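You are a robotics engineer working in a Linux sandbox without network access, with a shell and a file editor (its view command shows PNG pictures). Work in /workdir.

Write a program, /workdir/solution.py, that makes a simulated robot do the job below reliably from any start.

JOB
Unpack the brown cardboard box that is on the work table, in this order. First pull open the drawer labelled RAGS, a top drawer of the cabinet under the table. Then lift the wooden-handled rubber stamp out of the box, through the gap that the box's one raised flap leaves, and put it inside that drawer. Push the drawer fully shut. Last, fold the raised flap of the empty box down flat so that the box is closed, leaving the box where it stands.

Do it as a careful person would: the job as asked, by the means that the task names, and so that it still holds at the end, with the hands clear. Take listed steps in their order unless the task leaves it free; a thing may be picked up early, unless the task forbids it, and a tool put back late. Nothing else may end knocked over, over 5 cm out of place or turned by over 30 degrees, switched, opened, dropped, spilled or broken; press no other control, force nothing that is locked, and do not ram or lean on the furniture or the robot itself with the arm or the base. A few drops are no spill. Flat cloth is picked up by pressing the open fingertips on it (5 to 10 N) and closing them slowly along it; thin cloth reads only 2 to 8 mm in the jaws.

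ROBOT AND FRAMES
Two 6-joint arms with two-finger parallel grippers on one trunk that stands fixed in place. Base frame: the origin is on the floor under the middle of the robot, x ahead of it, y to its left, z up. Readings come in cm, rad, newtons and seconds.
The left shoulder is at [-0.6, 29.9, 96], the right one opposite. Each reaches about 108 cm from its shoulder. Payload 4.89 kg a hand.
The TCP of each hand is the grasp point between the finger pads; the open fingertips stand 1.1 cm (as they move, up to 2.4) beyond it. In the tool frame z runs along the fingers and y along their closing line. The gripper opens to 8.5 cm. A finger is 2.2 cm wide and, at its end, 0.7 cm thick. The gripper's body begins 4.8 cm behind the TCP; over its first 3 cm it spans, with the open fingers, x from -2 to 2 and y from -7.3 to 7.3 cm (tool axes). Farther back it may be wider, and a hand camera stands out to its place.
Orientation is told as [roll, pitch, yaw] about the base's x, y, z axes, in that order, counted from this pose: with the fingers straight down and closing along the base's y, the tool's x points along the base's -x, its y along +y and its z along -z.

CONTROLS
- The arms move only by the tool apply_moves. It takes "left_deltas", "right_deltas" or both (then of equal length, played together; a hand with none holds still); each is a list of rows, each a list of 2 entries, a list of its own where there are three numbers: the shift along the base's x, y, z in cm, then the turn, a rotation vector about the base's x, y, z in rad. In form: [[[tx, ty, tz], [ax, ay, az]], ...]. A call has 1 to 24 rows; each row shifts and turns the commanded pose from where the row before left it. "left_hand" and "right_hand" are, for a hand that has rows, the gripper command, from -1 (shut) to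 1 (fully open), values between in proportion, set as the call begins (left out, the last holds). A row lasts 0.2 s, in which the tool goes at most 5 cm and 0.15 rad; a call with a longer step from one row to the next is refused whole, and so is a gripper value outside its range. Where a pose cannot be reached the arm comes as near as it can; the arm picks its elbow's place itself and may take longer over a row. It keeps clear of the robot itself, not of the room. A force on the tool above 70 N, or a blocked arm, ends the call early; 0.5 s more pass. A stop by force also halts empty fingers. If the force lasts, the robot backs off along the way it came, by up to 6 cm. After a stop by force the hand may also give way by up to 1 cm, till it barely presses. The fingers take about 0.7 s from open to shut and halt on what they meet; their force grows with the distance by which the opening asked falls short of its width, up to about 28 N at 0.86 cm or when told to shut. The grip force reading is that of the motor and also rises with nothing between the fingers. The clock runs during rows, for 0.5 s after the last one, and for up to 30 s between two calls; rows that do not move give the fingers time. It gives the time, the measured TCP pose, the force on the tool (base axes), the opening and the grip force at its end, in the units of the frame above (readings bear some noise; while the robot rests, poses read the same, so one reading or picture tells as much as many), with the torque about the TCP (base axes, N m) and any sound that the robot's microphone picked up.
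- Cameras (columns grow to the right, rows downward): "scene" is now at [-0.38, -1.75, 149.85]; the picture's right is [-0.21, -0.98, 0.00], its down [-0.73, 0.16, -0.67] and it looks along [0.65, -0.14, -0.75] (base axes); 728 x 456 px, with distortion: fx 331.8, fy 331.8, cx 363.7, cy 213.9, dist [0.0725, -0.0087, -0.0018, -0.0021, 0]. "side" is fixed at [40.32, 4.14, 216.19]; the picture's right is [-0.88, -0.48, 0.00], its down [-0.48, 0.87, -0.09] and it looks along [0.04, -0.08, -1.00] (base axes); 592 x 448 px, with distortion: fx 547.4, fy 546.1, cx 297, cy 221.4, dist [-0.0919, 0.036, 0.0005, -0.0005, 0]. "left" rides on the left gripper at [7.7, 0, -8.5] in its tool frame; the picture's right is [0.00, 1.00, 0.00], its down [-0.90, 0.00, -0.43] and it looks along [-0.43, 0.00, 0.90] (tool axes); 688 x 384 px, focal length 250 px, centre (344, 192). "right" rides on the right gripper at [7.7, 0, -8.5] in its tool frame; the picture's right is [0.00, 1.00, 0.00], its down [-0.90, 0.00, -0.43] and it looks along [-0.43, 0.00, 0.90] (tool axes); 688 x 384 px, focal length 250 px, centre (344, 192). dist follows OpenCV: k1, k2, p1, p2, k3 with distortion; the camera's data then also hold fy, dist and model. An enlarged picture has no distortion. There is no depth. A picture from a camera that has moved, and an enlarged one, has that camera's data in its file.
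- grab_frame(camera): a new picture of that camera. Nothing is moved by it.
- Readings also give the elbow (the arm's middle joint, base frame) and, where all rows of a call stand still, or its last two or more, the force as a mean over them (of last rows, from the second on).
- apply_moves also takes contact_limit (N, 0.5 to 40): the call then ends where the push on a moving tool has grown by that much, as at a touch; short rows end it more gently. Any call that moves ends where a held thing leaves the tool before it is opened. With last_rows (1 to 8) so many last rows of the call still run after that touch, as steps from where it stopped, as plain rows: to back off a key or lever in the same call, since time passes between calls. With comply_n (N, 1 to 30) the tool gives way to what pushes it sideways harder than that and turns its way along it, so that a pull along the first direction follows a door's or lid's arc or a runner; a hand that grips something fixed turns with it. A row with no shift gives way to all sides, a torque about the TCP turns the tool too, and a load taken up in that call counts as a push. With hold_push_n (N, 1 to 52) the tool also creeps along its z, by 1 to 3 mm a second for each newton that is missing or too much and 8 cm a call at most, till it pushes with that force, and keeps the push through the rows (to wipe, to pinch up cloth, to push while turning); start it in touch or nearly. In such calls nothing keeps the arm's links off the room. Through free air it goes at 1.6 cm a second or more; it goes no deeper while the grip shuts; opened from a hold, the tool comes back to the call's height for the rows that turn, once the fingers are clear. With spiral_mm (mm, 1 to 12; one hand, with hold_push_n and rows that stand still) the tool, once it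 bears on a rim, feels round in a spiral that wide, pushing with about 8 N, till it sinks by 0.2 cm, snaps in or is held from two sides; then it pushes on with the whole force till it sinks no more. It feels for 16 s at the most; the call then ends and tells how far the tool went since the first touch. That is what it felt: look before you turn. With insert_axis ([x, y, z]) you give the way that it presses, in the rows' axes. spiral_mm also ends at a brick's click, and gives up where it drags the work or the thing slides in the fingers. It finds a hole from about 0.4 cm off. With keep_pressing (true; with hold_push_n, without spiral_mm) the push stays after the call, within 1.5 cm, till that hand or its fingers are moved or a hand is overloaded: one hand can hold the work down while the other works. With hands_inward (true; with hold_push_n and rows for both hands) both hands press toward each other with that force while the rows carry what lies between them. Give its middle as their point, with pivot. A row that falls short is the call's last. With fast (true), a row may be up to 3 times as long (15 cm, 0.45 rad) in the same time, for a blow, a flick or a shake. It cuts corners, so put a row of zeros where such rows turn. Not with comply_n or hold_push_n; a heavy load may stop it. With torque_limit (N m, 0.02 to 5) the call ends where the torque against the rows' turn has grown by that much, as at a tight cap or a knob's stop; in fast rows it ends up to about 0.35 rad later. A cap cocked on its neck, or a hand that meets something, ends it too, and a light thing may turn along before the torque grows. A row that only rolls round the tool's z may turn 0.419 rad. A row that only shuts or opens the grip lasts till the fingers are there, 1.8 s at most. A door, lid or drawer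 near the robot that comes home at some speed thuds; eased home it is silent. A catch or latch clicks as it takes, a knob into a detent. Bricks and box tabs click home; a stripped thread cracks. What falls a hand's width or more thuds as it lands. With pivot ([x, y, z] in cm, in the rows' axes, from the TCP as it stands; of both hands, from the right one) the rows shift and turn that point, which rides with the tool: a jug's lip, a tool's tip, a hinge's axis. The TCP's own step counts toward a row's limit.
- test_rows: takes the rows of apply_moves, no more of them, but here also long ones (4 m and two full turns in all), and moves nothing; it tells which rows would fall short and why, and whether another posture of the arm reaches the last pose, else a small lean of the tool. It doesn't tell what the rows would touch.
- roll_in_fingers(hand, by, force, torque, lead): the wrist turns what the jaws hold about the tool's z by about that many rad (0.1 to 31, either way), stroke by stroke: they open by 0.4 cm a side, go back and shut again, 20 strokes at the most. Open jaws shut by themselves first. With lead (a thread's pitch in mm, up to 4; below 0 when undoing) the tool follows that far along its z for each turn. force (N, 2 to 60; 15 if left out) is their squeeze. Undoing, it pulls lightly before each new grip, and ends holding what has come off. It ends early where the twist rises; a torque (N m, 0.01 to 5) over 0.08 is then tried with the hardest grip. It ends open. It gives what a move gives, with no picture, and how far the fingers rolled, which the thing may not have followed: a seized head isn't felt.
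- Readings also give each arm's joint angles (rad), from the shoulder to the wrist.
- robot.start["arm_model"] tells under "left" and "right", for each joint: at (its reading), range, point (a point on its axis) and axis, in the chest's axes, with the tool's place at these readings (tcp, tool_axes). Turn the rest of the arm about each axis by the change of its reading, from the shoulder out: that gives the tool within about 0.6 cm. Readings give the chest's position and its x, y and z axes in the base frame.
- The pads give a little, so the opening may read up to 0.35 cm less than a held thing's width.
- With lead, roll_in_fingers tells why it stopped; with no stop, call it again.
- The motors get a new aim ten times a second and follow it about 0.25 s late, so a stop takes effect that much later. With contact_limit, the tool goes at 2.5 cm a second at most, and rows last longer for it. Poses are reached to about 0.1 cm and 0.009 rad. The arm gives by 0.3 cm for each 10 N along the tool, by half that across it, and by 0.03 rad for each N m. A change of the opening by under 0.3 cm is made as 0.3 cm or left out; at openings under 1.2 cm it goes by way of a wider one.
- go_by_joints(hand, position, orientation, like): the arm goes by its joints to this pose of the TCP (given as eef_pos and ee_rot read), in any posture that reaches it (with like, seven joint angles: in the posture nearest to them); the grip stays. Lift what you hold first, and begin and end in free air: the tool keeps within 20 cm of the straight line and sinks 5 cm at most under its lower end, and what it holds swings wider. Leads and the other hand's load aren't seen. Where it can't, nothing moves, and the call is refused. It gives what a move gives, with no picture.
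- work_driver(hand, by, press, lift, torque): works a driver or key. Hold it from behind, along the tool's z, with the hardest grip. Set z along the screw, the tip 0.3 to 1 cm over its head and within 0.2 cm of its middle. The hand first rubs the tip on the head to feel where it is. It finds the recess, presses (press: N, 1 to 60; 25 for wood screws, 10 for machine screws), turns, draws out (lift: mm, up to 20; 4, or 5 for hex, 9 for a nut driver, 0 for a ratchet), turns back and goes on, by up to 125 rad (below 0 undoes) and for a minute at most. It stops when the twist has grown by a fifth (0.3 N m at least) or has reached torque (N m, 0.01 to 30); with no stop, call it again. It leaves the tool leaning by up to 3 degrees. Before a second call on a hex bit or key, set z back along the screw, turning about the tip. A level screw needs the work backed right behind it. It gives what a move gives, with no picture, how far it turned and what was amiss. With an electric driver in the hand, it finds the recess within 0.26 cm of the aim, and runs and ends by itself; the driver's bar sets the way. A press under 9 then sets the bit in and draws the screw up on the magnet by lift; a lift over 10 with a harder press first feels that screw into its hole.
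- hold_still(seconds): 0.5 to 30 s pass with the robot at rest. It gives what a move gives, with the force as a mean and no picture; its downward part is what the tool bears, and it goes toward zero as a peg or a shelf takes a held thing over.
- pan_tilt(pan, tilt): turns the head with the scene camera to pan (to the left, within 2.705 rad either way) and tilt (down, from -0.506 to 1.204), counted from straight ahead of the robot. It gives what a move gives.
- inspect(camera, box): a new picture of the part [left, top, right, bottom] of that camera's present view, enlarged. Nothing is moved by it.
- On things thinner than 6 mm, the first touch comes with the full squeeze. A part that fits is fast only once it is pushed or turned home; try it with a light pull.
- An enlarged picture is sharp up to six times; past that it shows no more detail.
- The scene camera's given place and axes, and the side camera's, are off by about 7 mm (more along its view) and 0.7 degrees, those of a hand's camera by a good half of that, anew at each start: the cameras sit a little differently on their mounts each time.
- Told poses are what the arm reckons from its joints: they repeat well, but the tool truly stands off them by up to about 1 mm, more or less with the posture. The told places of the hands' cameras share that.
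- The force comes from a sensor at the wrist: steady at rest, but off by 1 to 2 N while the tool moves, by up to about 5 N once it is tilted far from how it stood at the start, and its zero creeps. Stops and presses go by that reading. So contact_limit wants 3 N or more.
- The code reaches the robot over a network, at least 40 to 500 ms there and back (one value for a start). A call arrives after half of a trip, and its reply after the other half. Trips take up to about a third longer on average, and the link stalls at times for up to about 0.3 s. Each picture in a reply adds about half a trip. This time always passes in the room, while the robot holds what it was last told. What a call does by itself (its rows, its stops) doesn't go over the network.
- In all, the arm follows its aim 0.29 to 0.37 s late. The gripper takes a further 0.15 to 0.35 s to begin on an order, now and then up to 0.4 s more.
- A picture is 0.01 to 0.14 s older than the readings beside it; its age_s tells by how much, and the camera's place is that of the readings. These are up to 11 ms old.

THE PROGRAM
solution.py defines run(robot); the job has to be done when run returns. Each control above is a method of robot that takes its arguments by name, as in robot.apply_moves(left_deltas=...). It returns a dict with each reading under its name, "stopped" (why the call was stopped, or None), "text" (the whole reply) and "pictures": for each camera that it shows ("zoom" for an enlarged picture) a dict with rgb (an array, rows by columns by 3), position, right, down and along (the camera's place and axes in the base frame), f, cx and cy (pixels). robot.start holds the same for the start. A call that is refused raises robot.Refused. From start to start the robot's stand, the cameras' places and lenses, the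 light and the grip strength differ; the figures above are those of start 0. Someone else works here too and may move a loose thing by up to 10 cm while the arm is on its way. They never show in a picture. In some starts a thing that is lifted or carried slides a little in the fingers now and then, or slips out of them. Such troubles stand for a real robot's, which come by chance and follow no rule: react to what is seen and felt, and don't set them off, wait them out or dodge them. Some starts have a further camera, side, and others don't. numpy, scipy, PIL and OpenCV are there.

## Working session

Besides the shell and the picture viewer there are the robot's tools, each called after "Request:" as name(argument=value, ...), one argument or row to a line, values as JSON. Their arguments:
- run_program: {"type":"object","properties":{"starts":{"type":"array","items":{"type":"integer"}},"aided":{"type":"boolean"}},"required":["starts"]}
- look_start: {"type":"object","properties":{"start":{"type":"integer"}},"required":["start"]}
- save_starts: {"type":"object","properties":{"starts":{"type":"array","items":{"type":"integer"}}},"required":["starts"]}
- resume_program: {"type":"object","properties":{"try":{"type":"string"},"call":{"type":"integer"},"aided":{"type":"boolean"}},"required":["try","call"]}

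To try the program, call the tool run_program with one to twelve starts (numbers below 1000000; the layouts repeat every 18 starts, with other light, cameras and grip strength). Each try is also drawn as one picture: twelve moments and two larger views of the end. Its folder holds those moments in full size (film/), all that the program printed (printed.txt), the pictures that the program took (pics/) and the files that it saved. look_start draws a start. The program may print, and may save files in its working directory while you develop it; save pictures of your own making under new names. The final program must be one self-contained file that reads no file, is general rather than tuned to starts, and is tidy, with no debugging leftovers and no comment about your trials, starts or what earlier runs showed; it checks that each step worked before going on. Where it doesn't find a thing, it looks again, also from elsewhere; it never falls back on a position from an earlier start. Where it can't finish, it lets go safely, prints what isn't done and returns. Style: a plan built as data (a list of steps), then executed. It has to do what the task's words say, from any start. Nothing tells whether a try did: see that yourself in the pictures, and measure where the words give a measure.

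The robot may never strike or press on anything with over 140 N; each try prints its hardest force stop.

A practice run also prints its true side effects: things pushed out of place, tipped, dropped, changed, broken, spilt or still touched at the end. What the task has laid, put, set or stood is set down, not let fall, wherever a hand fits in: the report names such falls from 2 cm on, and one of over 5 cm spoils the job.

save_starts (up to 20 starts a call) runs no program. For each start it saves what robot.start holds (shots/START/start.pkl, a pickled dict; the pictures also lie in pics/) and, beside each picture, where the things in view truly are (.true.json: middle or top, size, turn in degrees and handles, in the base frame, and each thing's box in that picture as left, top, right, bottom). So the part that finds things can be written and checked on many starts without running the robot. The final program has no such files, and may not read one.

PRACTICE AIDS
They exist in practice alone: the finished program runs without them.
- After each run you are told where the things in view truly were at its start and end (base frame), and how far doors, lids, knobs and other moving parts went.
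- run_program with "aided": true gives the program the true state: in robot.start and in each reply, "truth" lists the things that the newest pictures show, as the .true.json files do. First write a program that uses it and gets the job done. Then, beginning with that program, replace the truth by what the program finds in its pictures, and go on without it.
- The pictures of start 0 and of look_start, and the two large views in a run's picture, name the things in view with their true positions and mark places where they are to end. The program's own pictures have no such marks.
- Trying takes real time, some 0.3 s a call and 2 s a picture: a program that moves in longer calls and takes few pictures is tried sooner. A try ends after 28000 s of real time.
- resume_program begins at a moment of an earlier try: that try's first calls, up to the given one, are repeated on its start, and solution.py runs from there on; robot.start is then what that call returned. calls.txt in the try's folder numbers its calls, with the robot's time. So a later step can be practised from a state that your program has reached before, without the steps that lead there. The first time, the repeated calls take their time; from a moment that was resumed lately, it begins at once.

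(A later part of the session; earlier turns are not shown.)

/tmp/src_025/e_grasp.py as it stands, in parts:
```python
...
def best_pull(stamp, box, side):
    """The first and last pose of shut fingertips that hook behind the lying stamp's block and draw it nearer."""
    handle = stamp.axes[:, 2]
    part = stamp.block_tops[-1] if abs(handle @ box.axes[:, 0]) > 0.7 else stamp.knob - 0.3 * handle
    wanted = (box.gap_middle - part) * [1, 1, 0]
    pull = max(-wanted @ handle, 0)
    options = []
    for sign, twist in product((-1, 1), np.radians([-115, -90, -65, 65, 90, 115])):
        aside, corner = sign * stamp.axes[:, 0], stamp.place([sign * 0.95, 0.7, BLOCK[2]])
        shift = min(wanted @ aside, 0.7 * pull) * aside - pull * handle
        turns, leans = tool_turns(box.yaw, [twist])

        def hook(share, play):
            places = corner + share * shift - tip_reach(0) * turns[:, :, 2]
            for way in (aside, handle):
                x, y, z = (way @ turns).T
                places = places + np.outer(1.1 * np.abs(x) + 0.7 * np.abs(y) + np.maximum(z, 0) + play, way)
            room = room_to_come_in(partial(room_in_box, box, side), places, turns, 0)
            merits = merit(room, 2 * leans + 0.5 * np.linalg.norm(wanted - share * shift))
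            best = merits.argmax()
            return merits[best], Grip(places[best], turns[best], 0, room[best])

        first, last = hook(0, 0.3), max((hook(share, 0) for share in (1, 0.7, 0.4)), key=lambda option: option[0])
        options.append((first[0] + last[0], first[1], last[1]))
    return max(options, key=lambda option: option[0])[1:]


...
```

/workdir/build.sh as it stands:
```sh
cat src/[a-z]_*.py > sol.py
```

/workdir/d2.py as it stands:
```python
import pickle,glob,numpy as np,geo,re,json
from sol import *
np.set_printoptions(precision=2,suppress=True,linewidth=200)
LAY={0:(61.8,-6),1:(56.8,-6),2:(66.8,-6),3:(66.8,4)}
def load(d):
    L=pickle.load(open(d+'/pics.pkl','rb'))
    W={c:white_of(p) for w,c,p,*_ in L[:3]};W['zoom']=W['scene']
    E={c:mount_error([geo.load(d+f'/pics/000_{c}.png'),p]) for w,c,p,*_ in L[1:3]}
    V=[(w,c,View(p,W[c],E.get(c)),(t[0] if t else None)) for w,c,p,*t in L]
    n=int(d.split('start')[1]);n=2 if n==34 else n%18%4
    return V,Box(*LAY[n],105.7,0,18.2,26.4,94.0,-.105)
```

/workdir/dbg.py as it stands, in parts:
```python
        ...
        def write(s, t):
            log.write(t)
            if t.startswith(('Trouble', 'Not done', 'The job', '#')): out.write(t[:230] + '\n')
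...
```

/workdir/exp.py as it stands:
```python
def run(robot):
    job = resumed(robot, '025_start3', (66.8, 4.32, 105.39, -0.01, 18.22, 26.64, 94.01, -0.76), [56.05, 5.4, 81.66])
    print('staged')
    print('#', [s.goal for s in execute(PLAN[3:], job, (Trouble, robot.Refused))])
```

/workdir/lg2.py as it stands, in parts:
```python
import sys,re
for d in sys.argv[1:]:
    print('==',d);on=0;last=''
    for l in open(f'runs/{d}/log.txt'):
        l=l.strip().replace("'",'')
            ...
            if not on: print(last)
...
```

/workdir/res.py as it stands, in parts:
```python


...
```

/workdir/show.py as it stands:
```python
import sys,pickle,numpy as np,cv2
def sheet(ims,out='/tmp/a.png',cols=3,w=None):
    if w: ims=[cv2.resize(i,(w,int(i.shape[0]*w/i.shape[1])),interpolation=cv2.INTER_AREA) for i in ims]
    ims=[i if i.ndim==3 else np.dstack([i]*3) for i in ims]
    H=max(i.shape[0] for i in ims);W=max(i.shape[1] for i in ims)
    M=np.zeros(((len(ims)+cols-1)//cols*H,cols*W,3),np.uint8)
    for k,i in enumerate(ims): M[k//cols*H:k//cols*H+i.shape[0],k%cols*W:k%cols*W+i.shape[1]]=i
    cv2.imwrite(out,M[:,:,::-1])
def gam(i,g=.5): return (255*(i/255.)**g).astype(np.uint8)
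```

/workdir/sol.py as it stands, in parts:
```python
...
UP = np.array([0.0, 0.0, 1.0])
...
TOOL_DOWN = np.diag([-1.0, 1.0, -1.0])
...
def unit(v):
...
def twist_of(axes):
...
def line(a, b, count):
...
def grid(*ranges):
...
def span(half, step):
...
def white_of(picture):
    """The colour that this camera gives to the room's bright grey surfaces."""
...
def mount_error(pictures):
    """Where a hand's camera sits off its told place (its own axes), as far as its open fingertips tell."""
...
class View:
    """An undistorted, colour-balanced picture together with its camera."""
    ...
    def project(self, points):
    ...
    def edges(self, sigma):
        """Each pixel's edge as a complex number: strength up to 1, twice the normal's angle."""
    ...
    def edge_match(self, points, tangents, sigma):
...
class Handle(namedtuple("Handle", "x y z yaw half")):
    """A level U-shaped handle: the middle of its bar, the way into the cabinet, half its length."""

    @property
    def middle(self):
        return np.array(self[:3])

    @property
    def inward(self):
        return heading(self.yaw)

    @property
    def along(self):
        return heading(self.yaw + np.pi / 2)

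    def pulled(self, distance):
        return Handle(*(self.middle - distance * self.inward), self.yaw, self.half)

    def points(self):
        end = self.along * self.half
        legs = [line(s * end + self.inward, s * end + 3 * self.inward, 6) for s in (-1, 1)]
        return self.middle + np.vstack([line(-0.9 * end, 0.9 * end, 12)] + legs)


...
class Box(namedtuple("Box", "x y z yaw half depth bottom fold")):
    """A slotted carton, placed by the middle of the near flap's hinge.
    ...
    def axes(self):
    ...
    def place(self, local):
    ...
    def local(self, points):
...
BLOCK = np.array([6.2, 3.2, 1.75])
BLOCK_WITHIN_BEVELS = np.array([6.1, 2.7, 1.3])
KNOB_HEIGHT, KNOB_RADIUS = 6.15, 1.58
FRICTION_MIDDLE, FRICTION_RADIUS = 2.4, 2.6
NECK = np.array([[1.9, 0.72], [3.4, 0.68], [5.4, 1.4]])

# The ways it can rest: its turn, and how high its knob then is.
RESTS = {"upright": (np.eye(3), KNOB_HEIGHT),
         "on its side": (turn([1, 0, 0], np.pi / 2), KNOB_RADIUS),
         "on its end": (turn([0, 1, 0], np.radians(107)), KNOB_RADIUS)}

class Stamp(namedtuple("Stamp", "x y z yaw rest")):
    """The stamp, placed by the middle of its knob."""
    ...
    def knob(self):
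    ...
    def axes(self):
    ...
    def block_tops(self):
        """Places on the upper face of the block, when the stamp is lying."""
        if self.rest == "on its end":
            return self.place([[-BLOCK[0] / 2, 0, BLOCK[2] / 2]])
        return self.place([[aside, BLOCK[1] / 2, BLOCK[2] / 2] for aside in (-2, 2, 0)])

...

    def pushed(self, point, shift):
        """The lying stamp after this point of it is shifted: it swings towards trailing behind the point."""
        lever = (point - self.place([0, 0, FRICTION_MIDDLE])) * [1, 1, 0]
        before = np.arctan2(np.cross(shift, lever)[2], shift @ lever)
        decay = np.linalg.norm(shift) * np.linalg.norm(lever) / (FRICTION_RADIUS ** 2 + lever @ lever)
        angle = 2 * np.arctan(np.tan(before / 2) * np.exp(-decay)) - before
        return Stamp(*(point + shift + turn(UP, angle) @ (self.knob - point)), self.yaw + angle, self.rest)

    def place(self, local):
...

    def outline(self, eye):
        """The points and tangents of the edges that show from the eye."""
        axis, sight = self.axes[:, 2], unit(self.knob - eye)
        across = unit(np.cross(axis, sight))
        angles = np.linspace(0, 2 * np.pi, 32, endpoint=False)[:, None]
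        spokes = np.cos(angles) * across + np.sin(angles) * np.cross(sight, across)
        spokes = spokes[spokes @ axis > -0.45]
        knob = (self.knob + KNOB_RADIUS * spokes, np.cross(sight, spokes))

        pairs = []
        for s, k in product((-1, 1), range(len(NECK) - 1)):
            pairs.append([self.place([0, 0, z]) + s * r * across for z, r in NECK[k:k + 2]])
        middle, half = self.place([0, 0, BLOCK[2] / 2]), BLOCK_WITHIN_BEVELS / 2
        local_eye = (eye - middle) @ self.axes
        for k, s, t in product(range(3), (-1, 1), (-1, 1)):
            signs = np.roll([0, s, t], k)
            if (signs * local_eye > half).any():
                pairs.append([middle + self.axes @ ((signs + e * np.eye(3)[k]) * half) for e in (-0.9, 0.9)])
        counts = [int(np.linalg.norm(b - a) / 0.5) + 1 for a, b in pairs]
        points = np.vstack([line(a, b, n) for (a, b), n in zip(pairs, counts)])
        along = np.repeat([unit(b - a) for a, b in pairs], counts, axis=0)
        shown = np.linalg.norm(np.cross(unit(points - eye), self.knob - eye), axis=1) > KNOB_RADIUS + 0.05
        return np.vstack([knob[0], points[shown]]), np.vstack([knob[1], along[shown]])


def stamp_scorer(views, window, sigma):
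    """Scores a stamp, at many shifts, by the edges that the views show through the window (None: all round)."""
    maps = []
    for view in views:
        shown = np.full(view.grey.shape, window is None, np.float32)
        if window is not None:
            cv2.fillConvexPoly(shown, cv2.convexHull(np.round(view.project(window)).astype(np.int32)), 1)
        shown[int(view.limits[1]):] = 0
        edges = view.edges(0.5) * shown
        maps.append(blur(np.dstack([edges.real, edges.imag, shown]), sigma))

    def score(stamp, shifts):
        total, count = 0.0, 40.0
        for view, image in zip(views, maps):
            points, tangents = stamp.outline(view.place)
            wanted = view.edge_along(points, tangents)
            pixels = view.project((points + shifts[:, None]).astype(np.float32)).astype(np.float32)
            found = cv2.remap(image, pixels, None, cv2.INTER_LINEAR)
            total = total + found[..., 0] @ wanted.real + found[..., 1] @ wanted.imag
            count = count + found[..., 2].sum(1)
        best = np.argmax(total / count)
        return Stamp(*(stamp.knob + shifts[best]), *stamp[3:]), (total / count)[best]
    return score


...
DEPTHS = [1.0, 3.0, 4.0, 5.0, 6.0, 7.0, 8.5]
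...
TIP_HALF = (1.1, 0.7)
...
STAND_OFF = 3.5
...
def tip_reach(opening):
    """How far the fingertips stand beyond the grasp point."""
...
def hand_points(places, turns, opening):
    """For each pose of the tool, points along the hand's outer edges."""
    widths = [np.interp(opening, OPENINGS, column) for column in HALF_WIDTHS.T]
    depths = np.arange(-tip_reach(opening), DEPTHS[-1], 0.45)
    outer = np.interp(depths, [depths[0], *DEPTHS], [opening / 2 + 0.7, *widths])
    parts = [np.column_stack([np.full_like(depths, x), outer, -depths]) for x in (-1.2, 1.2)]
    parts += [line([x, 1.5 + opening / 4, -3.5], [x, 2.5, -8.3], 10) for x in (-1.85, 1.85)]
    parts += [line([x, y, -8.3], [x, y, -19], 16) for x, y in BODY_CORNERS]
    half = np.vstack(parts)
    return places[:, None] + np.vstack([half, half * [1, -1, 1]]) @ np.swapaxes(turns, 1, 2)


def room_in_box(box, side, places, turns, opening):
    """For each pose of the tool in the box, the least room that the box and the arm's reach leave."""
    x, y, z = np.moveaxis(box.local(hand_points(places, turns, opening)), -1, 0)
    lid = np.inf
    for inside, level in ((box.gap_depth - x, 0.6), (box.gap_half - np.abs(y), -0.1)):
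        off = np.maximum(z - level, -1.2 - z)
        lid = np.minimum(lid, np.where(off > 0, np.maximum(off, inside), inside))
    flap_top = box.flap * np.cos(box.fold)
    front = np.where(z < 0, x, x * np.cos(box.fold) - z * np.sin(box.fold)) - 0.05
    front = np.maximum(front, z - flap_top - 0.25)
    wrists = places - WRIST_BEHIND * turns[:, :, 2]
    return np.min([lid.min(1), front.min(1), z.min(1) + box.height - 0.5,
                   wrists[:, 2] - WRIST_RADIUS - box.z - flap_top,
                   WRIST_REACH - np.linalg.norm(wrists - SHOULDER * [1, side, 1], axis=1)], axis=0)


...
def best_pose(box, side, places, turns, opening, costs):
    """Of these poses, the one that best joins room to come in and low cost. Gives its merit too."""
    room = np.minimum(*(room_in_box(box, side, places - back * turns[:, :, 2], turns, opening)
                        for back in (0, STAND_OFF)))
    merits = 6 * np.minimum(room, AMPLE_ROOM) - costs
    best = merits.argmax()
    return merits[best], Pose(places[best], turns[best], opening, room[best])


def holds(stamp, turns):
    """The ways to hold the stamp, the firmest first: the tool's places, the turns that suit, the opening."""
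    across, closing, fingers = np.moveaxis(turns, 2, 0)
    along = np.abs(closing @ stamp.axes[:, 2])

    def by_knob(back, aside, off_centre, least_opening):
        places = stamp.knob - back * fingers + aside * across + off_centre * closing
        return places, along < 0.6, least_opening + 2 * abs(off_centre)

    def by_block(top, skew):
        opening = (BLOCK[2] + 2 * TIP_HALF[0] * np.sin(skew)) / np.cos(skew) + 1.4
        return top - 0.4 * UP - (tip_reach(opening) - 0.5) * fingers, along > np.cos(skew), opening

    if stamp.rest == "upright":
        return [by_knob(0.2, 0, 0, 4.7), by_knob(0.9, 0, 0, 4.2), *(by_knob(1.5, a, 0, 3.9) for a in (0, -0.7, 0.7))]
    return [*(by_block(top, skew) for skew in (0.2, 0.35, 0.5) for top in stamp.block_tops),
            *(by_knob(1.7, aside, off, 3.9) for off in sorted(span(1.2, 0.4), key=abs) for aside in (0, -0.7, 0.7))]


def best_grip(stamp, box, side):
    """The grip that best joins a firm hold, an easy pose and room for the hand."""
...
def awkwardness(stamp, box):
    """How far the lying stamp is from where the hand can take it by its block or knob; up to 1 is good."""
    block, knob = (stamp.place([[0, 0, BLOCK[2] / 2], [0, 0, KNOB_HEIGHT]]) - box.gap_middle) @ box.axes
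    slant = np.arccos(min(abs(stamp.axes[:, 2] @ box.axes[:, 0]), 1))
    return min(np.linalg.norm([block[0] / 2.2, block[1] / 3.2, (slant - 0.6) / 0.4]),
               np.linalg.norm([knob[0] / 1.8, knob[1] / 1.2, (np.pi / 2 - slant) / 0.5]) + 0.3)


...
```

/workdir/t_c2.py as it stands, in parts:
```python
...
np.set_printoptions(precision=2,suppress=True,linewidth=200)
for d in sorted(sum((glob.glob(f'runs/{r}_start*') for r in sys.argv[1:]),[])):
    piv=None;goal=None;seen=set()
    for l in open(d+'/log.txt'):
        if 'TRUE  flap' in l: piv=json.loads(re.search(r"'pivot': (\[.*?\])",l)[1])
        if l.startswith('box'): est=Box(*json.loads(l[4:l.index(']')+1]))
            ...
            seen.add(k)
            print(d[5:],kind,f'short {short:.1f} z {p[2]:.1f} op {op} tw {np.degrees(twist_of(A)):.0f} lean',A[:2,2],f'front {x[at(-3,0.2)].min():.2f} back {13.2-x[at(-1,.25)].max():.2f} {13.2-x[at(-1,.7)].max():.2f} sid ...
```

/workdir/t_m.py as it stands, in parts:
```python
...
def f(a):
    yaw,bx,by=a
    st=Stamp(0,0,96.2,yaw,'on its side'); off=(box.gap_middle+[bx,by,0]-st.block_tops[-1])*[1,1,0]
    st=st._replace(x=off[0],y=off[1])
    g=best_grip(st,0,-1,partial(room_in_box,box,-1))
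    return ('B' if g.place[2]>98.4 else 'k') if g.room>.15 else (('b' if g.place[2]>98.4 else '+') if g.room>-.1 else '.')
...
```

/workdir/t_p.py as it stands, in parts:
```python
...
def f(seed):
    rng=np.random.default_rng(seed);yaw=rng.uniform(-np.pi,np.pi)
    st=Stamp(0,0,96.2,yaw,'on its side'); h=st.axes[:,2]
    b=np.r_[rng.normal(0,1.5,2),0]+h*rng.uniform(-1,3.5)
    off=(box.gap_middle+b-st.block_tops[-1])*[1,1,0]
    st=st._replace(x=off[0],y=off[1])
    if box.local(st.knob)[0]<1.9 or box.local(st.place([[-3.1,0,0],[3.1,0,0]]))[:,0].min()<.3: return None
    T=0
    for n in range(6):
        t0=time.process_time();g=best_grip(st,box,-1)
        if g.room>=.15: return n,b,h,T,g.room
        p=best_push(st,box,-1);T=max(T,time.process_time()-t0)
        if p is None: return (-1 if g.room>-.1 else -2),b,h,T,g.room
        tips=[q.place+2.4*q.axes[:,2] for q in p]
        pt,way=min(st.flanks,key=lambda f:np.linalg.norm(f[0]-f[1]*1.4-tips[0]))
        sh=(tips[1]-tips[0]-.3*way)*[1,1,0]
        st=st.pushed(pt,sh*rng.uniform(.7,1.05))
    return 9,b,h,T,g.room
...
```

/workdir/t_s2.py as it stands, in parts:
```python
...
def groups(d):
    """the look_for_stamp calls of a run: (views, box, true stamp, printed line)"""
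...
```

```bash
cd /workdir; cat > t_c3.py <<'E'
from sol import *
import re,json,glob,sys
np.set_printoptions(precision=2,suppress=True,linewidth=200)
for d in sorted(sum((glob.glob(f'runs/{r}_start*') for r in sys.argv[1:]),[])):
    piv=None;L=open(d+'/log.txt').readlines();est=None
    for i,l in enumerate(L):
        if 'TRUE  flap' in l:
            piv=np.array(json.loads(re.search(r"'pivot': (\[.*?\])",l)[1]));c=np.array(json.loads(re.search(r"'handles': \[(\[.*?\])",l)[1]))-piv;fold=np.arctan2(c[0],c[2])
        if l.startswith('box'): est=Box(*json.loads(l[4:l.index(']')+1]))
        m=re.search(r"apply (.) .*'contact_limit': (4|8)\} at (\[.*?\]) (\[.*?\]) .* op (\S+) stopped.*force",l)
        if m and piv is not None and est:
            p=np.array(json.loads(m[3]));A=Rotation.from_euler('xyz',json.loads(m[4])).as_matrix()@TOOL_DOWN;op=float(m[5])
            if p[2]>104 or p[0]<piv[0]: continue
            nxt=[json.loads(re.search(r"'pivot': (\[.*?\])",k)[1]) for k in L[i:i+14] if 'TRUE  flap' in k]
            B=Box(*piv,0,18.2,26.4,94.1,fold)
            P=hand_points(p[None],A[None],op)[0];x,y,z=B.local(P).T
            fr=np.where(z<0,x,x*np.cos(fold)-z*np.sin(fold));k=fr.argmin()
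            def at(z0,z1): return (z>z0)&(z<z1)
            print(d[5:],f'z {p[2]:.1f} op {op} tw {np.degrees(twist_of(A)):.0f} lean',A[:2,2],f'front {fr[k]:.2f} z {z[k]:.1f}',((P[k]-p)@A).round(1),f'back {13.2-x[at(-1,.6)].max():.2f} side {5-np.abs(y[at(-1.2,-.2)]).max():.2f}',f'est {est.x-piv[0]:.2f} {est.y-piv[1]:.2f} {est.z-piv[2]:.2f}','moved',(nxt[0]-piv)[:2] if nxt else 0)
E
python t_c3.py 025 026; grep -v "pic\|TRUE" runs/026_start3/log.txt | tail -4 | cut -c1-200
```

```text
025_start3 z 99.5 op 0.0 tw 90 lean [-0.32 -0.32] front 0.15 z -0.2 [-1.2  5.3 -5.3] back 1.22 side 0.29 est -0.01 0.25 -0.31 moved [-0.2  0. ]
025_start3 z 99.4 op 0.0 tw 90 lean [-0.32 -0.32] front 0.14 z 0.2 [-1.2  5.7 -5.7] back 1.16 side 0.29 est 0.00 0.19 -0.31 moved [-0.2 -0.1]
025_start3 z 99.4 op 3.72 tw -57 lean [0.17 0.12] front 0.64 z 0.2 [ 1.2 -6.5 -8.1] back 0.54 side 0.25 est 0.08 0.25 -0.31 moved 0
025_start3 z 101.9 op 4.2 tw -57 lean [0.32 0.12] front 0.14 z 0.0 [ 1.2 -6.3 -6.3] back 1.71 side 0.65 est 0.07 0.29 -0.31 moved [-0.1  0.1]
025_start3 z 102.2 op 3.67 tw -63 lean [0.32 0.08] front 0.14 z -0.0 [ 1.2 -6.1 -5.8] back 2.12 side 0.82 est 0.01 0.14 -0.31 moved [-0.1  0. ]
026_start3 z 102.0 op 0.0 tw 90 lean [ 0.41 -0.11] front 0.05 z 0.1 [-1.2  6.  -7.1] back 2.95 side 1.60 est -0.03 0.22 -0.31 moved [-0.3  0. ]
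026_start3 z 101.9 op 0.0 tw 90 lean [ 0.42 -0.12] front -0.07 z -0.1 [-1.2  6.  -7. ] back 2.95 side 1.58 est 0.08 0.24 -0.31 moved [-0.3  0. ]
026_start3 z 99.9 op 0.0 tw 90 lean [ 0.43 -0.12] front 0.51 z -0.8 [ 1.2  6.  -8.4] back 1.21 side 1.37 est 0.07 0.25 -0.31 moved [0.1 0. ]
026_start3 z 99.5 op 4.04 tw -124 lean [0.24 0.04] front 0.60 z 0.3 [-1.2 -6.5 -8.1] back 0.59 side 0.48 est 0.11 0.28 -0.31 moved 0
026_start3 z 99.6 op 4.04 tw -125 lean [ 0.23 -0.07] front 0.39 z 0.1 [-1.2 -6.5 -8.1] back 0.72 side 0.26 est 0.09 0.27 -0.31 moved 0
026_start3 z 101.6 op 4.08 tw -124 lean [ 0.32 -0.12] front 0.15 z 0.0 [-1.2 -6.4 -6.8] back 1.56 side 0.52 est 0.09 0.26 -0.31 moved [0. 0.]
026_start3 z 99.7 op 4.04 tw -125 lean [ 0.24 -0.18] front 0.57 z -0.2 [-1.2 -6.5 -8.1] back 0.80 side 0.04 est 0.09 0.27 -0.31 moved 0
026_start3 z 99.0 op 0.0 tw 90 lean [ 0.32 -0.24] front 0.96 z -0.6 [ 1.2  6.  -8.4] back 0.24 side 0.50 est 0.03 0.31 -0.31 moved 0
026_start3 z 99.2 op 3.64 tw -124 lean [0.07 0.  ] front 0.44 z 0.2 [-1.2 -6.5 -7.2] back 0.69 side 0.28 est 0.07 0.32 -0.31 moved 0
026_start3 z 101.9 op 4.04 tw -95 lean [ 0.32 -0.13] front 0.19 z 0.2 [-1.2 -6.3 -6.3] back 1.23 side 1.01 est 0.05 0.36 -0.31 moved 0
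  t=1108.0 apply l n=15 {'contact_limit': 8} at [73.62, 1.32, 102.13] [0.337, -0.1, -1.67] F [2.6, 0.2, 1.2] op 4.04 
  t=1109.5 apply l n=10 {'contact_limit': 4} at [73.74, 1.26, 101.91] [0.333, -0.101, -1.67] F [2.2, 0.0, 0.5] op 4.04 stopped in row 3 (left hand): the force on the tool changed by as much as was ask
Trouble trying to lift the stamp out of the box: the hand met something on its way to the stamp
# ['lift the stamp out of the box', 'set the stamp down in the drawer', 'see that the stamp is in the drawer', 'push the drawer shut', 'fold the flap down', 'press the lid flat', 'see that the box is 
```

```bash
cd /workdir; python - <<'E'
p='src/e_grasp.py';s=open(p).read()
s=s.replace('''    """For each pose of the tool, points along the hand's outer edges."""''','''    """For each pose of the tool, points along the edges of what the hand sweeps as it comes in along its fingers."""''')
s=s.replace("np.arange(-tip_reach(opening), DEPTHS[-1], 0.45)","np.arange(-tip_reach(opening), DEPTHS[-1] + STAND_OFF, 0.45)")
s=s.replace("x * np.cos(box.fold) - z * np.sin(box.fold)) - 0.05","x * np.cos(box.fold) - z * np.sin(box.fold)) - 0.1")
s=s.replace('''    room = np.minimum(*(room_in_box(box, side, places - back * turns[:, :, 2], turns, opening)
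                        for back in (0, STAND_OFF)))
''','''    room = room_in_box(box, side, places, turns, opening)
''')
s=s.replace("best joins room to come in and low cost","best joins room for the hand and low cost")
s=s.replace('''        return top - 0.4 * UP - (tip_reach(opening) - 0.5) * fingers, along > np.cos(skew), opening
''','''        tips = top - np.outer(0.4 + BLOCK[2] / 2 * np.abs(closing[:, 2]), UP) + 0.5 * fingers
        by_neck = tips + (opening + TIP_HALF[1]) / 2 * closing * np.sign(closing @ handle)[:, None]
        clear = np.linalg.norm(np.cross(by_neck - stamp.knob, handle), axis=1) > 2.05
        return tips - tip_reach(opening) * fingers, clear & (along > np.cos(skew)), opening
''')
s=s.replace('''    along = np.abs(closing @ stamp.axes[:, 2])
''','''    handle = stamp.axes[:, 2]
    along = np.abs(closing @ handle)
''')
open(p,'w').write(s)
p='src/d_stamp.py';s=open(p).read()
s=s.replace("for aside in (-2, 2, 0)])","for aside in (-2.2, 2.2, -1.3, 1.3, -2.8, 2.8)])")
a=s.index('    @property\n    def flanks');b=s.index('    def pushed')
s=s[:a]+'''    @property
    def flanks(self):
        """Points where it can be pushed when it lies on its side, each with the way into it."""
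        return [(self.place(np.multiply(point, [s, 1, 1])), self.axes @ np.multiply(way, [s, 1, 1]))
                for point, way in FLANKS for s in (-1, 1)]

'''+s[b:]
s=s.replace('''FRICTION_MIDDLE, FRICTION_RADIUS = 2.4, 2.6
''','')
s=s.replace('''# The ways it can rest''','''# For sliding it on its side: where its friction acts, and points on the face, shoulder, end, neck and knob.
FRICTION_MIDDLE, FRICTION_RADIUS = 2.4, 2.6
FLANKS = [([2.1, 0.7, 0], [0, 0, 1]), ([2.1, 0.7, 1.75], [0, 0, -1]), ([3.1, 0.7, 0.9], [-1, 0, 0]),
          ([1.1, 0, 4.2], [-0.92, 0, 0.39]), ([1.58, 0.1, 6.15], [-1, 0, 0])]

# The ways it can rest''')
open(p,'w').write(s)
E
sh build.sh
sed -i 's/st.block_tops\[-1\]/st.place([0,0,.875])/; s/best_grip(st,0,-1,partial(room_in_box,box,-1))/best_grip(st,box,-1)/; s/Pool(8)/Pool(2)/' t_m.py t_p.py
cat > t_n.py <<'E'
from sol import *
np.set_printoptions(precision=2,suppress=True)
for f in(-.09,-.12):
  box=Box(61.95,-6.05,105.55,0,18.28,26.68,94.1,f)
  for dx in(-.2,0,.2,.4): g=best_grip(Stamp(69+dx,-6,100.7,0,'upright'),box,-1);print(g.place,g.axes[:,2],np.degrees(twist_of(g.axes)).round(),g.opening,g.room.round(2))
E
python t_n.py; time OMP_NUM_THREADS=1 python t_m.py
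```

```text
[ 68.8  -6.  100.9] [ 0.  0. -1.] 124.0 4.7 0.39
[ 68.99  -6.   100.9 ] [ 0.03  0.   -1.  ] 124.0 4.7 0.45
[ 69.19  -6.   100.9 ] [ 0.07  0.   -1.  ] 124.0 4.7 0.46
[ 69.38  -6.   100.9 ] [ 0.12  0.   -0.99] 124.0 4.7 0.36
[ 68.8  -6.  100.9] [ 0.  0. -1.] 124.0 4.7 0.39
[ 68.99  -6.   100.9 ] [ 0.03  0.   -1.  ] 124.0 4.7 0.45
[ 69.19  -6.   100.9 ] [ 0.07  0.   -1.  ] 124.0 4.7 0.46
[ 69.38  -6.   100.9 ] [ 0.12  0.   -0.99] 124.0 4.7 0.55
      [0.0,-1.0]   [0.5,-0.9]   [0.9,-0.5]   [1.0,-0.0]    [0.9,0.5]    [0.0,1.0]  [-0.5,-0.9]  [-0.9,-0.5]  [-1.0,-0.0]
   -4 .........    .BBbb.++k    bbbb+kkkk    .........    kk++bbb..    .........    .....b...    ....bbb..    .........
 -2.5 ........+    .BBBBb+kk    BBBBB+kkk    .........    +++bbBBBB    +........    .....bb..    ...bbBBBB    .........
   -1 .......+k    .bBBBb++k    BBBBBbBBB    .bbbbbbbb    BBbbbBBBB    k+.......    ...bbb...    BBbbbBBBB    bbbbbbbbb
    0 .......+k    .b.BB...+    BBBBbBBBB    BBBBBBBBb    BBBBBBBBB    k+.......    ..bBb...+    BBBBBBBBB    BBBBBBBBB
    1 ......++k    ...bb....    BBbbBBBBB    bbbbbbbbb    BBBBbbBBB    k+.......    .BBBBB+++    BBBBbbBBB    bbbbbbbbb
  2.5 .......++    ....b....    ...bBBBBb    .........    BBBBb.b..    ++.......    .BBBBB+++    BBBBb.kk+    .........
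    4 .........    .........    ....bbb..    .........    bBBBbb...    .........    .BBBb.++k    bBBBb+kkk    .........
real	4m39.834s
user	7m54.981s
sys	0m48.824s
```

```bash
cd /workdir; sed -i 's|(slant - 0.6) / 0.4|(slant - 0.55) / 0.35|' src/e_grasp.py; sh build.sh; cat sol.py res.py exp.py dbg.py > solution.py
```

```text
(no output)
```

Request:
resume_program(
  try="025_start3",
  call=143,
  aided=true,
)

```text
start 3: the program ran to its end; ended at 2268 s after 714 calls; force stops 0; side effects: stamp is still touched; stamp was dropped, not set down; rubber stamp was let fall 28 cm into its place; picture: runs/027_start3/film.png
truly, at the start (base frame, cm): rag drawer middle [74.4, 5.5, 80.0], slid to 0.0 (shut 0.0, open 40.0); rubber stamp middle [74.0, 4.0, 98.5], turned 0.0 degrees; cardboard box front flap middle [66.1, 4.0, 112.2], turned to 6.0 degrees (shut -90.0, open 60.0)
truly, at the end (base frame, cm): rag drawer middle [52.4, 5.5, 80.0], slid to 21.97 (shut 0.0, open 40.0); rubber stamp middle [69.4, 7.9, 96.8], turned 170.0 degrees; rag drawer top [62.0, 5.5, 75.7], turned 0.0 degrees; cardboard box front flap middle [60.8, 4.1, 110.2], turned to 46.7 degrees (shut -90.0, open 60.0); cardboard box middle [78.8, 4.3, 99.6], turned -89.0 degrees; cardboard box left flap middle [78.7, 15.9, 105.2], turned to -90.0 degrees (shut -90.0, open 60.0); cardboard box back flap middle [85.4, 4.4, 105.7], turned to -90.0 degrees (shut -90.0, open 60.0); cardboard box right flap middle [78.9, -7.3, 105.2], turned to -90.0 degrees (shut -90.0, open 60.0); masking tape middle [78.0, -6.0, 76.9], turned 0.0 degrees; shop rag middle [54.9, 12.0, 75.8], its own corners [[49.5, -0.4, 75.8], [49.7, -0.3, 76.0], [48.8, 23.6, 76.0], [48.5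, 23.6, 75.8]], 52% lying open; steel tongs middle [101.4, 27.6, 95.2], turned 2.0 degrees; valve seat ring middle [90.5, 36.6, 94.9], turned 0.0 degrees; nail brush middle [48.0, -7.0, 77.4], turned 0.0 degrees; valve seat ring middle [96.4, 36.7, 94.9], turned 20.0 degrees; card drawer middle [74.4, 5.5, 64.0], slid to 0.0 (shut 0.0, open 40.0); valve seat ring middle [90.5, 42.0, 94.9], turned 40.0 degrees
truly, parts that move: rag drawer slides from 0 (shut) to 400 (open) mm: 0 at the start, 0 to 219.7 on the way, 219.7 at the end; cardboard box front flap turns from -90 (shut) to 60 (open) degrees: 6 at the start, 6 to 46.7 on the way, 46.7 at the end; cardboard box left flap turns from -90 (shut) to 60 (open) degrees: -90 at the start, -90 to -90 on the way, -90 at the end; cardboard box back flap turns from -90 (shut) to 60 (open) degrees: -90 at the start, -90 to -90 on the way, -90 at the end; cardboard box right flap turns from -90 (shut) to 60 (open) degrees: -90 at the start, -90 to -90 on the way, -90 at the end; card drawer slides from 0 (shut) to 400 (open) mm: 0 at the start, 0 to 0 on the way, 0 at the end
 to find the stamp: the stamp is not in sight
Trouble trying to find the stamp: the stamp is not in sight
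Trouble trying to find the stamp: the stamp is not in sight
Trouble trying to find the stamp: the stamp is not in sight
Trouble trying to get at the stamp: the stamp lay out of the hand's reach
Trouble trying to find the stamp: the stamp is not in sight
Trouble trying to find the stamp: the stamp is not in sight
Trouble trying to find the stamp: the stamp is not in sight
Trouble trying to find the stamp: the stamp is not in sight
Trouble trying to get at the stamp: the stamp lay out of the hand's reach
Trouble trying to find the stamp: the stamp is not in sight
Trouble trying to find the stamp: the stamp is not in sight
Trouble trying to find the stamp: the stamp is not in sight
Trouble trying to find the stamp: the stamp is not in sight
Trouble trying to get at the stamp: the stamp lay out of the hand's reach
Trouble trying to find the stamp: the stamp is not in sight
Trouble trying to find the stamp: the stamp is not in sight
Trouble trying to find the stamp: the stamp is not in sight
Trouble trying to find the stamp: the stamp is not in sight
Trouble trying to get at the stamp: the stamp lay out of the hand's reach
Trouble trying to find the stamp: the stamp is not in sight
Trouble trying to find the stamp: the stamp is not in sight
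Trouble trying to find the stamp: the stamp is not in sight
Trouble trying to find the stamp: the stamp is not in sight
Trouble trying to get at the stamp: the stamp lay out of the hand's reach
Trouble trying to find the stamp: the stamp is not in sight
Trouble trying to find the stamp: the stamp is not in sight
Trouble trying to find the stamp: the stamp is not in sight
Trouble trying to find the stamp: the stamp is not in sight
Trouble trying to get at the stamp: the stamp lay out of the hand's reach
Trouble trying to find the stamp: the stamp is not in sight
Trouble trying to find the stamp: the stamp is not in sight
Trouble trying to find the stamp: the stamp is not in sight
Trouble trying to find the stamp: the stamp is not in sight
Trouble trying to get at the stamp: the stamp lay out of the hand's reach
Trouble trying to find the stamp: the stamp is not in sight
Trouble trying to find the stamp: the stamp is not in sight
Trouble trying to find the stamp: the stamp is not in sight
Trouble trying to find the stamp: the stamp is not in sight
Trouble trying to get at the stamp: the stamp lay out of the hand's reach
#
```

```bash
cd /workdir; python lg2.py 027_start3 | cut -c1-140; grep "flap left" runs/027_start3/log.txt
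```

```text
== 027_start3

TRUE {yaw: -90.0, tilt: 94, [[63.9, 8.3, 125.1]]}
TRUE {yaw: -90.0, tilt: 94, [[68.7, -1.7, 125.0]]}
TRUE {yaw: 169.0, tilt: 108, [[68.1, 7.8, 96.2]]}
  T  the stamp is not in sight
  T  the stamp is not in sight
  T  the stamp is not in sight
  T  the stamp is not in sight
  grip [[72.88, 6.0, 97.5], [-0.0, 0.12, -0.99]] -2.05 3.9 -0.07
       {8} at [72.79, 5.32, 102.42] [-0.049, 0.094, -2.052]  op 3.92 stopped in row 16 (left hand): t
  T  the hand met something on its way to th
  T  the stamp is not in sight
  T  the stamp is not in sight
  T  the stamp is not in sight
  T  the stamp is not in sight
  grip [[72.87, 6.0, 97.5], [-0.0, 0.12, -0.99]] -2.05 3.9 -0.06
       {8} at [72.84, 5.46, 102.4] [-0.05, 0.092, -2.049]  op 3.92 stopped in row 16 (left hand): the
  T  the hand met something on its way to th
TRUE {yaw: 169.0, tilt: 108, [[68.2, 7.9, 96.1]]}
  T  the stamp is not in sight
  T  the stamp is not in sight
  T  the stamp is not in sight
  T  the stamp is not in sight
  grip [[72.95, 6.15, 97.53], [0.03, 0.07, -1.0]] -1.94 3.9 -0.09
       {8} at [72.83, 5.6, 102.5] [0.0, 0.063, -1.939]  op 3.92 stopped in row 16 (left hand): the fo
  T  the hand met something on its way to th
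  T  the stamp is not in sight
  T  the stamp is not in sight
  T  the stamp is not in sight
  T  the stamp is not in sight
  grip [[72.95, 6.16, 97.53], [0.03, 0.07, -1.0]] -1.95 3.9 -0.09
drag [[71.71, 9.28, 98.05], [-0.12, 0.42, -0.9], [72.96, 7.49, 98.27], [0.03, 0.12, -0.99]] -1.56 0.25
       {8} at [72.34, 6.96, 103.39] [-0.093, 0.325, -1.576]  op 0.0 stopped in row 15 (left hand): th
TRUE {yaw: 170.0, tilt: 108, [[68.0, 8.0, 96.1]]}
  T  the stamp is not in sight
  T  the stamp is not in sight
  T  the stamp is not in sight
  T  the stamp is not in sight
  grip [[73.06, 6.0, 97.48], [0.03, 0.12, -0.99]] -2.05 4.7 -0.05
drag [[75.26, 8.23, 98.09], [0.32, 0.24, -0.92], [72.19, 7.83, 98.25], [-0.07, 0.17, -0.98]] -1.56 0.06
       {4} at [74.57, 7.73, 100.04] [0.342, 0.241, -1.518]  op 0.0 stopped in row 7 (left hand): the 
TRUE {yaw: 170.0, tilt: 108, [[67.7, 7.9, 96.2]]}
  grip [[72.8, 5.98, 97.48], [0.03, 0.12, -0.99]] -2.05 4.7 -0.07
       {8} at [72.56, 5.38, 102.27] [-0.024, 0.11, -2.047]  op 4.68 stopped in row 16 (left hand): th
  T  the hand met something on its way to th
  T  the stamp is not in sight
  T  the stamp is not in sight
  T  the stamp is not in sight
  T  the stamp is not in sight
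  grip [[72.24, 6.35, 97.51], [-0.04, 0.17, -0.98]] -2.04 4.7 -0.1
drag [[70.47, 7.6, 98.3], [-0.24, 0.12, -0.96], [72.43, 6.48, 98.38], [0.0, -0.07, -1.0]] -1.56 0.15
       {8} at [71.49, 6.62, 103.14] [-0.207, 0.1, -1.565]  op 0.0 stopped in row 15 (left hand): the 
  T  the stamp is not in sight
  T  the stamp is not in sight
  T  the stamp is not in sight
  T  the stamp is not in sight
  grip [[72.84, 5.99, 97.48], [0.03, 0.12, -0.99]] -2.05 4.7 -0.07
drag [[70.47, 7.52, 98.3], [-0.24, 0.12, -0.96], [72.44, 6.39, 98.38], [0.0, -0.07, -1.0]] -1.56 0.15
       {8} at [71.48, 6.61, 103.13] [-0.22, 0.105, -1.571]  op 0.0 stopped in row 16 (left hand): the
  T  the stamp is not in sight
  T  the stamp is not in sight
  T  the stamp is not in sight
  T  the stamp is not in sight
  grip [[72.83, 5.97, 97.48], [0.03, 0.12, -0.99]] -2.05 4.7 -0.07
drag [[70.46, 7.49, 98.3], [-0.24, 0.12, -0.96], [72.42, 6.37, 98.38], [0.0, -0.07, -1.0]] -1.56 0.15
       {8} at [71.49, 6.44, 103.15] [-0.211, 0.101, -1.571]  op 0.0 stopped in row 15 (left hand): th
  T  the stamp is not in sight
  T  the stamp is not in sight
  T  the stamp is not in sight
  T  the stamp is not in sight
  grip [[72.23, 6.37, 97.51], [-0.04, 0.17, -0.98]] -2.05 4.7 -0.09
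drag [[71.29, 9.44, 98.05], [-0.12, 0.42, -0.9], [72.61, 7.68, 98.27], [-0.0, 0.12, -0.99]] -1.56 0.09
       {8} at [72.02, 6.92, 103.4] [-0.089, 0.317, -1.576]  op 0.0 stopped in row 14 (left hand): the
TRUE {yaw: 171.0, tilt: 108, [[67.7, 7.9, 96.1]]}
  T  the stamp is not in sight
  T  the stamp is not in sight
  T  the stamp is not in sight
  T  the stamp is not in sight
  grip [[72.77, 6.9, 97.56], [0.03, 0.17, -0.98]] -1.94 3.9 -0.1
drag [[71.15, 9.37, 98.03], [-0.17, 0.42, -0.89], [72.53, 7.62, 98.25], [-0.0, 0.17, -0.98]] -1.56 0.06
       {8} at [72.03, 6.8, 103.4] [-0.127, 0.326, -1.581]  op 0.0 stopped in row 14 (left hand): the 
TRUE {yaw: 171.0, tilt: 108, [[67.6, 8.0, 96.1]]}
  T  the stamp is not in sight
  T  the stamp is not in sight
  T  the stamp is not in sight
  T  the stamp is not in sight
  grip [[72.73, 6.95, 97.56], [0.03, 0.17, -0.98]] -1.94 3.9 -0.09
drag [[75.02, 6.15, 98.24], [0.32, 0.12, -0.94], [72.71, 6.36, 98.39], [0.03, 0.0, -1.0]] -1.56 0.2
       {4} at [74.58, 5.96, 99.76] [0.328, 0.121, -1.534]  op 0.0 stopped in row 8 (left hand): the f
  T  the stamp is not in sight
  T  the stamp is not in sight
  T  the stamp is not in sight
  T  the stamp is not in sight
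  grip [[72.73, 6.93, 97.56], [0.03, 0.17, -0.98]] -1.94 3.9 -0.11
drag [[71.01, 9.3, 98.03], [-0.17, 0.42, -0.89], [72.5, 7.73, 98.27], [-0.0, 0.12, -0.99]] -1.56 0.15
       {8} at [71.85, 6.82, 103.41] [-0.136, 0.316, -1.581]  op 0.0 stopped in row 15 (left hand): th
TRUE {yaw: 171.0, tilt: 108, [[67.4, 8.1, 96.1]]}
  T  the stamp is not in sight
  T  the stamp is not in sight
  T  the stamp is not in sight
  T  the stamp is not in sight
  grip [[72.26, 6.52, 97.5], [-0.0, 0.12, -0.99]] -1.95 3.9 -0.07
drag [[70.95, 9.65, 98.03], [-0.17, 0.42, -0.89], [72.21, 7.68, 98.22], [-0.0, 0.24, -0.97]] -1.56 0.07
       {8} at [71.79, 7.23, 103.38] [-0.133, 0.321, -1.584]  op 0.0 stopped in row 15 (left hand): th
```

```bash
cd /workdir; grep "^stamp" runs/027_start3/log.txt | head -5; grep "^box" runs/027_start3/log.txt | head -2; cat > t_o.py <<'E'
from sol import *
from show import *
P=pickle.load(open('runs/027_start3/pics.pkl','rb'));Q=pickle.load(open('runs/025_start3/pics.pkl','rb'))
p0=[p for _,c,p,_ in Q[:3] if c=='left'][0];w=white_of(p0);e=mount_error([p0])
t=P[7][3]['rubber stamp'];k=np.array(t['handles'][0]);d=k-t['centre'];print(k,d)
st=Stamp(*k,np.arctan2(d[1],d[0]),'on its end')
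ims=[]
for k in (2,3,6,7):
    v=View(P[k][2],w,e)
    pts,t=st.outline(v.place);px=v.project(pts);c=px.mean(0).astype(int);S=3
    x0,y0=max(c[0]-80,0),max(c[1]-70,0)
    im=cv2.resize(gam(P[k][2]['rgb'])[y0:y0+140,x0:x0+160],None,fx=S,fy=S,interpolation=cv2.INTER_CUBIC)
    m=v.edge_match(pts,t,1.1)
    for p,mm in zip(px,m): cv2.circle(im,tuple((((p-[x0,y0])+.5)*S).astype(int).tolist()),2,(0,255,0) if mm>.3 else (0,0,255),-1)
    ims.append(im)
sheet(ims,cols=4,w=380)
E
python t_o.py
```

```text
stamp [66.92, -5.49, 95.89, 4.71] on its end 0.28
stamp [72.1, 7.92, 95.89, 1.73] on its side 0.26
stamp [50.15, -6.1, 80.46, 0.16] upright 0.16
stamp [72.15, 7.93, 95.89, 1.73] on its side 0.25
stamp [73.2, 6.82, 95.89, 4.35] on its end 0.34
box [66.26, 4.23, 105.39, 0.01, 18.22, 26.64, 94.01, -0.95] 0.35
box [66.24, 4.19, 105.39, 0.01, 18.22, 26.64, 94.01, -0.82] 0.42
[68.1  7.8 96.2] [-2.1  0.4 -0.6]
```

View /tmp/a.png

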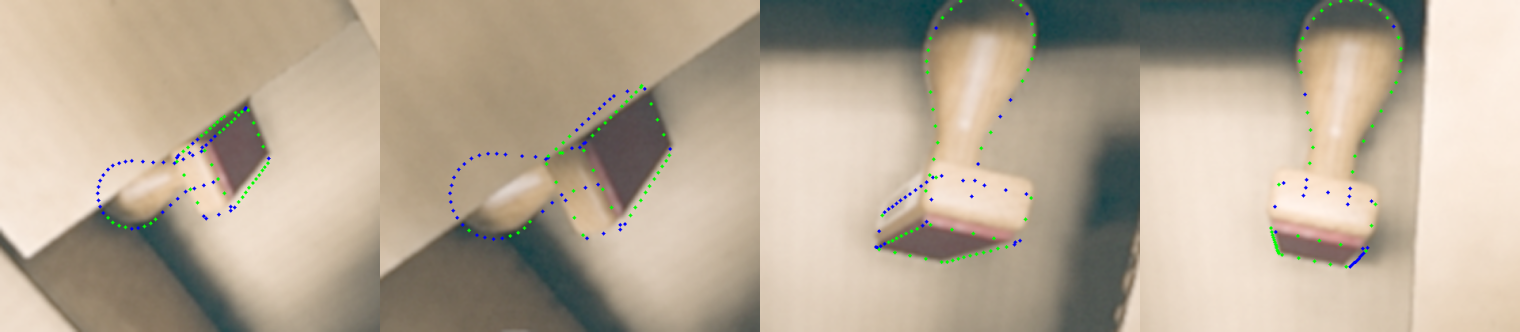

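```bash
cd /workdir; python - <<'E'
p='src/d_stamp.py';s=open(p).read()
a=s.index('    def outline');b=s.index('def stamp_scorer')
s=s[:a]+'''    def outline(self, eye):
        """The points and tangents of the edges that show from the eye."""
        knob = np.array([0, 0, KNOB_HEIGHT])
        eye = knob + (eye - self.knob) @ self.axes
        sight = unit(knob - eye)
        across = unit(np.cross(UP, sight))
        pairs = [[[0, 0, z] + s * r * across for z, r in NECK[k:k + 2]] for s, k in product((-1, 1), range(2))]
        for k, s, t in product(range(3), (-1, 1), (-1, 1)):
            signs, way = np.roll([0, s, t], k), np.eye(3)[k]
            for middle, half, bevel in (WOOD, RUBBER):
                facing = (signs * (eye - middle) > half).sum()
                if facing == 1 or (facing == 2 and not bevel):
                    out = unit(np.cross(way, middle + signs * half - eye))
                    edge = middle + signs * (half - bevel) + bevel * np.sign(out @ signs) * out
                    pairs.append([edge + e * (half - 0.3).clip(0) * way for e in (-1, 1)])
        counts = [int(np.linalg.norm(np.cross(b - a, sight)) / 0.4) for a, b in pairs]
        angles = np.linspace(0, 2 * np.pi, 32, endpoint=False)[:, None]
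        spokes = np.cos(angles) * across + np.sin(angles) * np.cross(sight, across)
        spokes = spokes[spokes[:, 2] > -0.45]
        points = np.vstack([knob + KNOB_RADIUS * spokes, *(line(a, b, n) for (a, b), n in zip(pairs, counts))])
        tangents = np.vstack([np.cross(sight, spokes), np.repeat([b - a for a, b in pairs], counts, axis=0)])

        back = unit(eye - points) + 1e-9
        by_knob = (np.linalg.norm(np.cross(back, knob - points), axis=1) < KNOB_RADIUS - 0.1) & ((knob - points) @ sight < 0)
        middle, half, bevel = WOOD
        enters, leaves = np.sort([(middle + e * (half - 0.7 * bevel) - points) / back for e in (-1, 1)], axis=0)
        shown = ~by_knob & (leaves.min(1) < enters.max(1).clip(0))
        return self.place(points[shown]), unit(tangents[shown]) @ self.axes.T


'''+s[b:]
s=s.replace('''BLOCK_WITHIN_BEVELS = np.array([6.1, 2.7, 1.3])
''','''WOOD = np.array([0, 0, 1.05]), np.array([3.1, 1.6, 0.7]), 0.25
RUBBER = np.array([0, 0, 0.17]), np.array([2.9, 1.4, 0.17]), 0.0
''')
open(p,'w').write(s)
E
sh build.sh; cat > t_mk.py <<'E'
from t_s2 import *
import glob
def ts(t):
    t=t['rubber stamp'];k=np.array(t['handles'][0]);d=k-t['centre']
    if t['tilt']<20: return Stamp(*k,np.radians(t['yaw']),'upright')
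    if t['tilt']>100: return Stamp(*k,np.arctan2(d[1],d[0]),'on its end')
    return Stamp(*k,np.arctan2(d[1],d[0])+np.pi/2,'on its side')
import t_s2,d2; t_s2.true_stamp=ts
_load=d2.load
def load2(d):
    src={'027':'025','026':'025','023':'021','024':'021'}.get(d[5:8])
    if not src: return _load(d)
    V0,B=_load('runs/'+src+d[8:]);L=pickle.load(open(d+'/pics.pkl','rb'));Q=pickle.load(open('runs/'+src+d[8:]+'/pics.pkl','rb'))
    W={c:white_of(p) for w,c,p,*_ in Q[:3]};E={c:mount_error([p]) for w,c,p,*_ in Q[1:3]}
    return [(w,c,View(p,W[c],E.get(c)),t[0]) for w,c,p,*t in L[:40]],B
t_s2.load=load2
out=[];seen=set()
for d in sorted(sum((glob.glob(f'runs/{r}_start*') for r in('018','019','021','023','025','026','027')),[])):
    if d[5:8] in('026','027'):
        txt=open(d+'/log.txt').read();open(d+'/log_full.txt','a').close()
        if not open(d+'/log_full.txt').read(): open(d+'/log_full.txt','w').write(txt);open(d+'/log.txt','w').write(txt[:txt.index('   pic 39 ')])
    for n,(views,box,T,l) in enumerate(groups(d)):
        if T is None or len(views)!=4 or not 90<T.z<103: continue
        k='gap' if abs(views[-1].axes[0,1])<.9 else 'under';first=n==0 and T.rest=='upright'
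        key=(round(T.x/2),round(T.y/2),k,T.rest,d[9:] if first or d[5:8]=='023' else '')
        if key in seen: continue
        seen.add(key);out.append((k,first,views[1:],tuple(box),tuple(T),d[5:]))
pickle.dump(out,open('/tmp/set.pkl','wb'));print(len(out),[(r,sum(o[4][4]==r for o in out)) for r in RESTS])
E
python t_mk.py; cat > t_geo.py <<'E'
import sol,pickle
from sol import *
cv2.setNumThreads(1)
S=pickle.load(open('/tmp/set.pkl','rb'));S=[s for s in S if s[4][4]!='upright' or s[1] is False]+[s for s in S if s[1]][:3]
sc=[(stamp_scorer([v],Box(*b).gap_corners,1.0),Stamp(*T)) for k,f,V,b,T,d in S for v in V[1:]]
sh=grid(span(.5,.125),span(.5,.125),[-.25,0,.25])
def tot(p):
    a,b,z0,z1,r,c,d=p
    sol.WOOD=np.array([0,0,(z0+z1)/2]),np.array([a,b,(z1-z0)/2]),r
    sol.RUBBER=np.array([0,0,z0/2]),np.array([c,d,z0/2]),0.
    return np.mean([s(T,sh)[1] for s,T in sc])
p=np.array([3.1,1.6,.35,1.75,.25,2.9,1.4]);best=tot(p);print(best)
for step in(.15,.08):
  for k in range(7):
    for s in(-1,1):
        while True:
            q=p.copy();q[k]+=s*step
            if q[4]<.05: break
            t=tot(q)
            if t<=best: break
            p,best=q,t
  print(p.round(2),best)
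E
time OMP_NUM_THREADS=1 python t_geo.py
```

```text
46 [('upright', 13), ('on its side', 31), ('on its end', 2)]
0.3764414061804252
[2.95 1.45 0.35 1.45 0.1  3.05 1.4 ] 0.3924930619142202
[3.03 1.45 0.27 1.45 0.1  2.97 1.4 ] 0.39562013973248694
real	0m11.721s
user	0m11.035s
sys	0m0.579s
```

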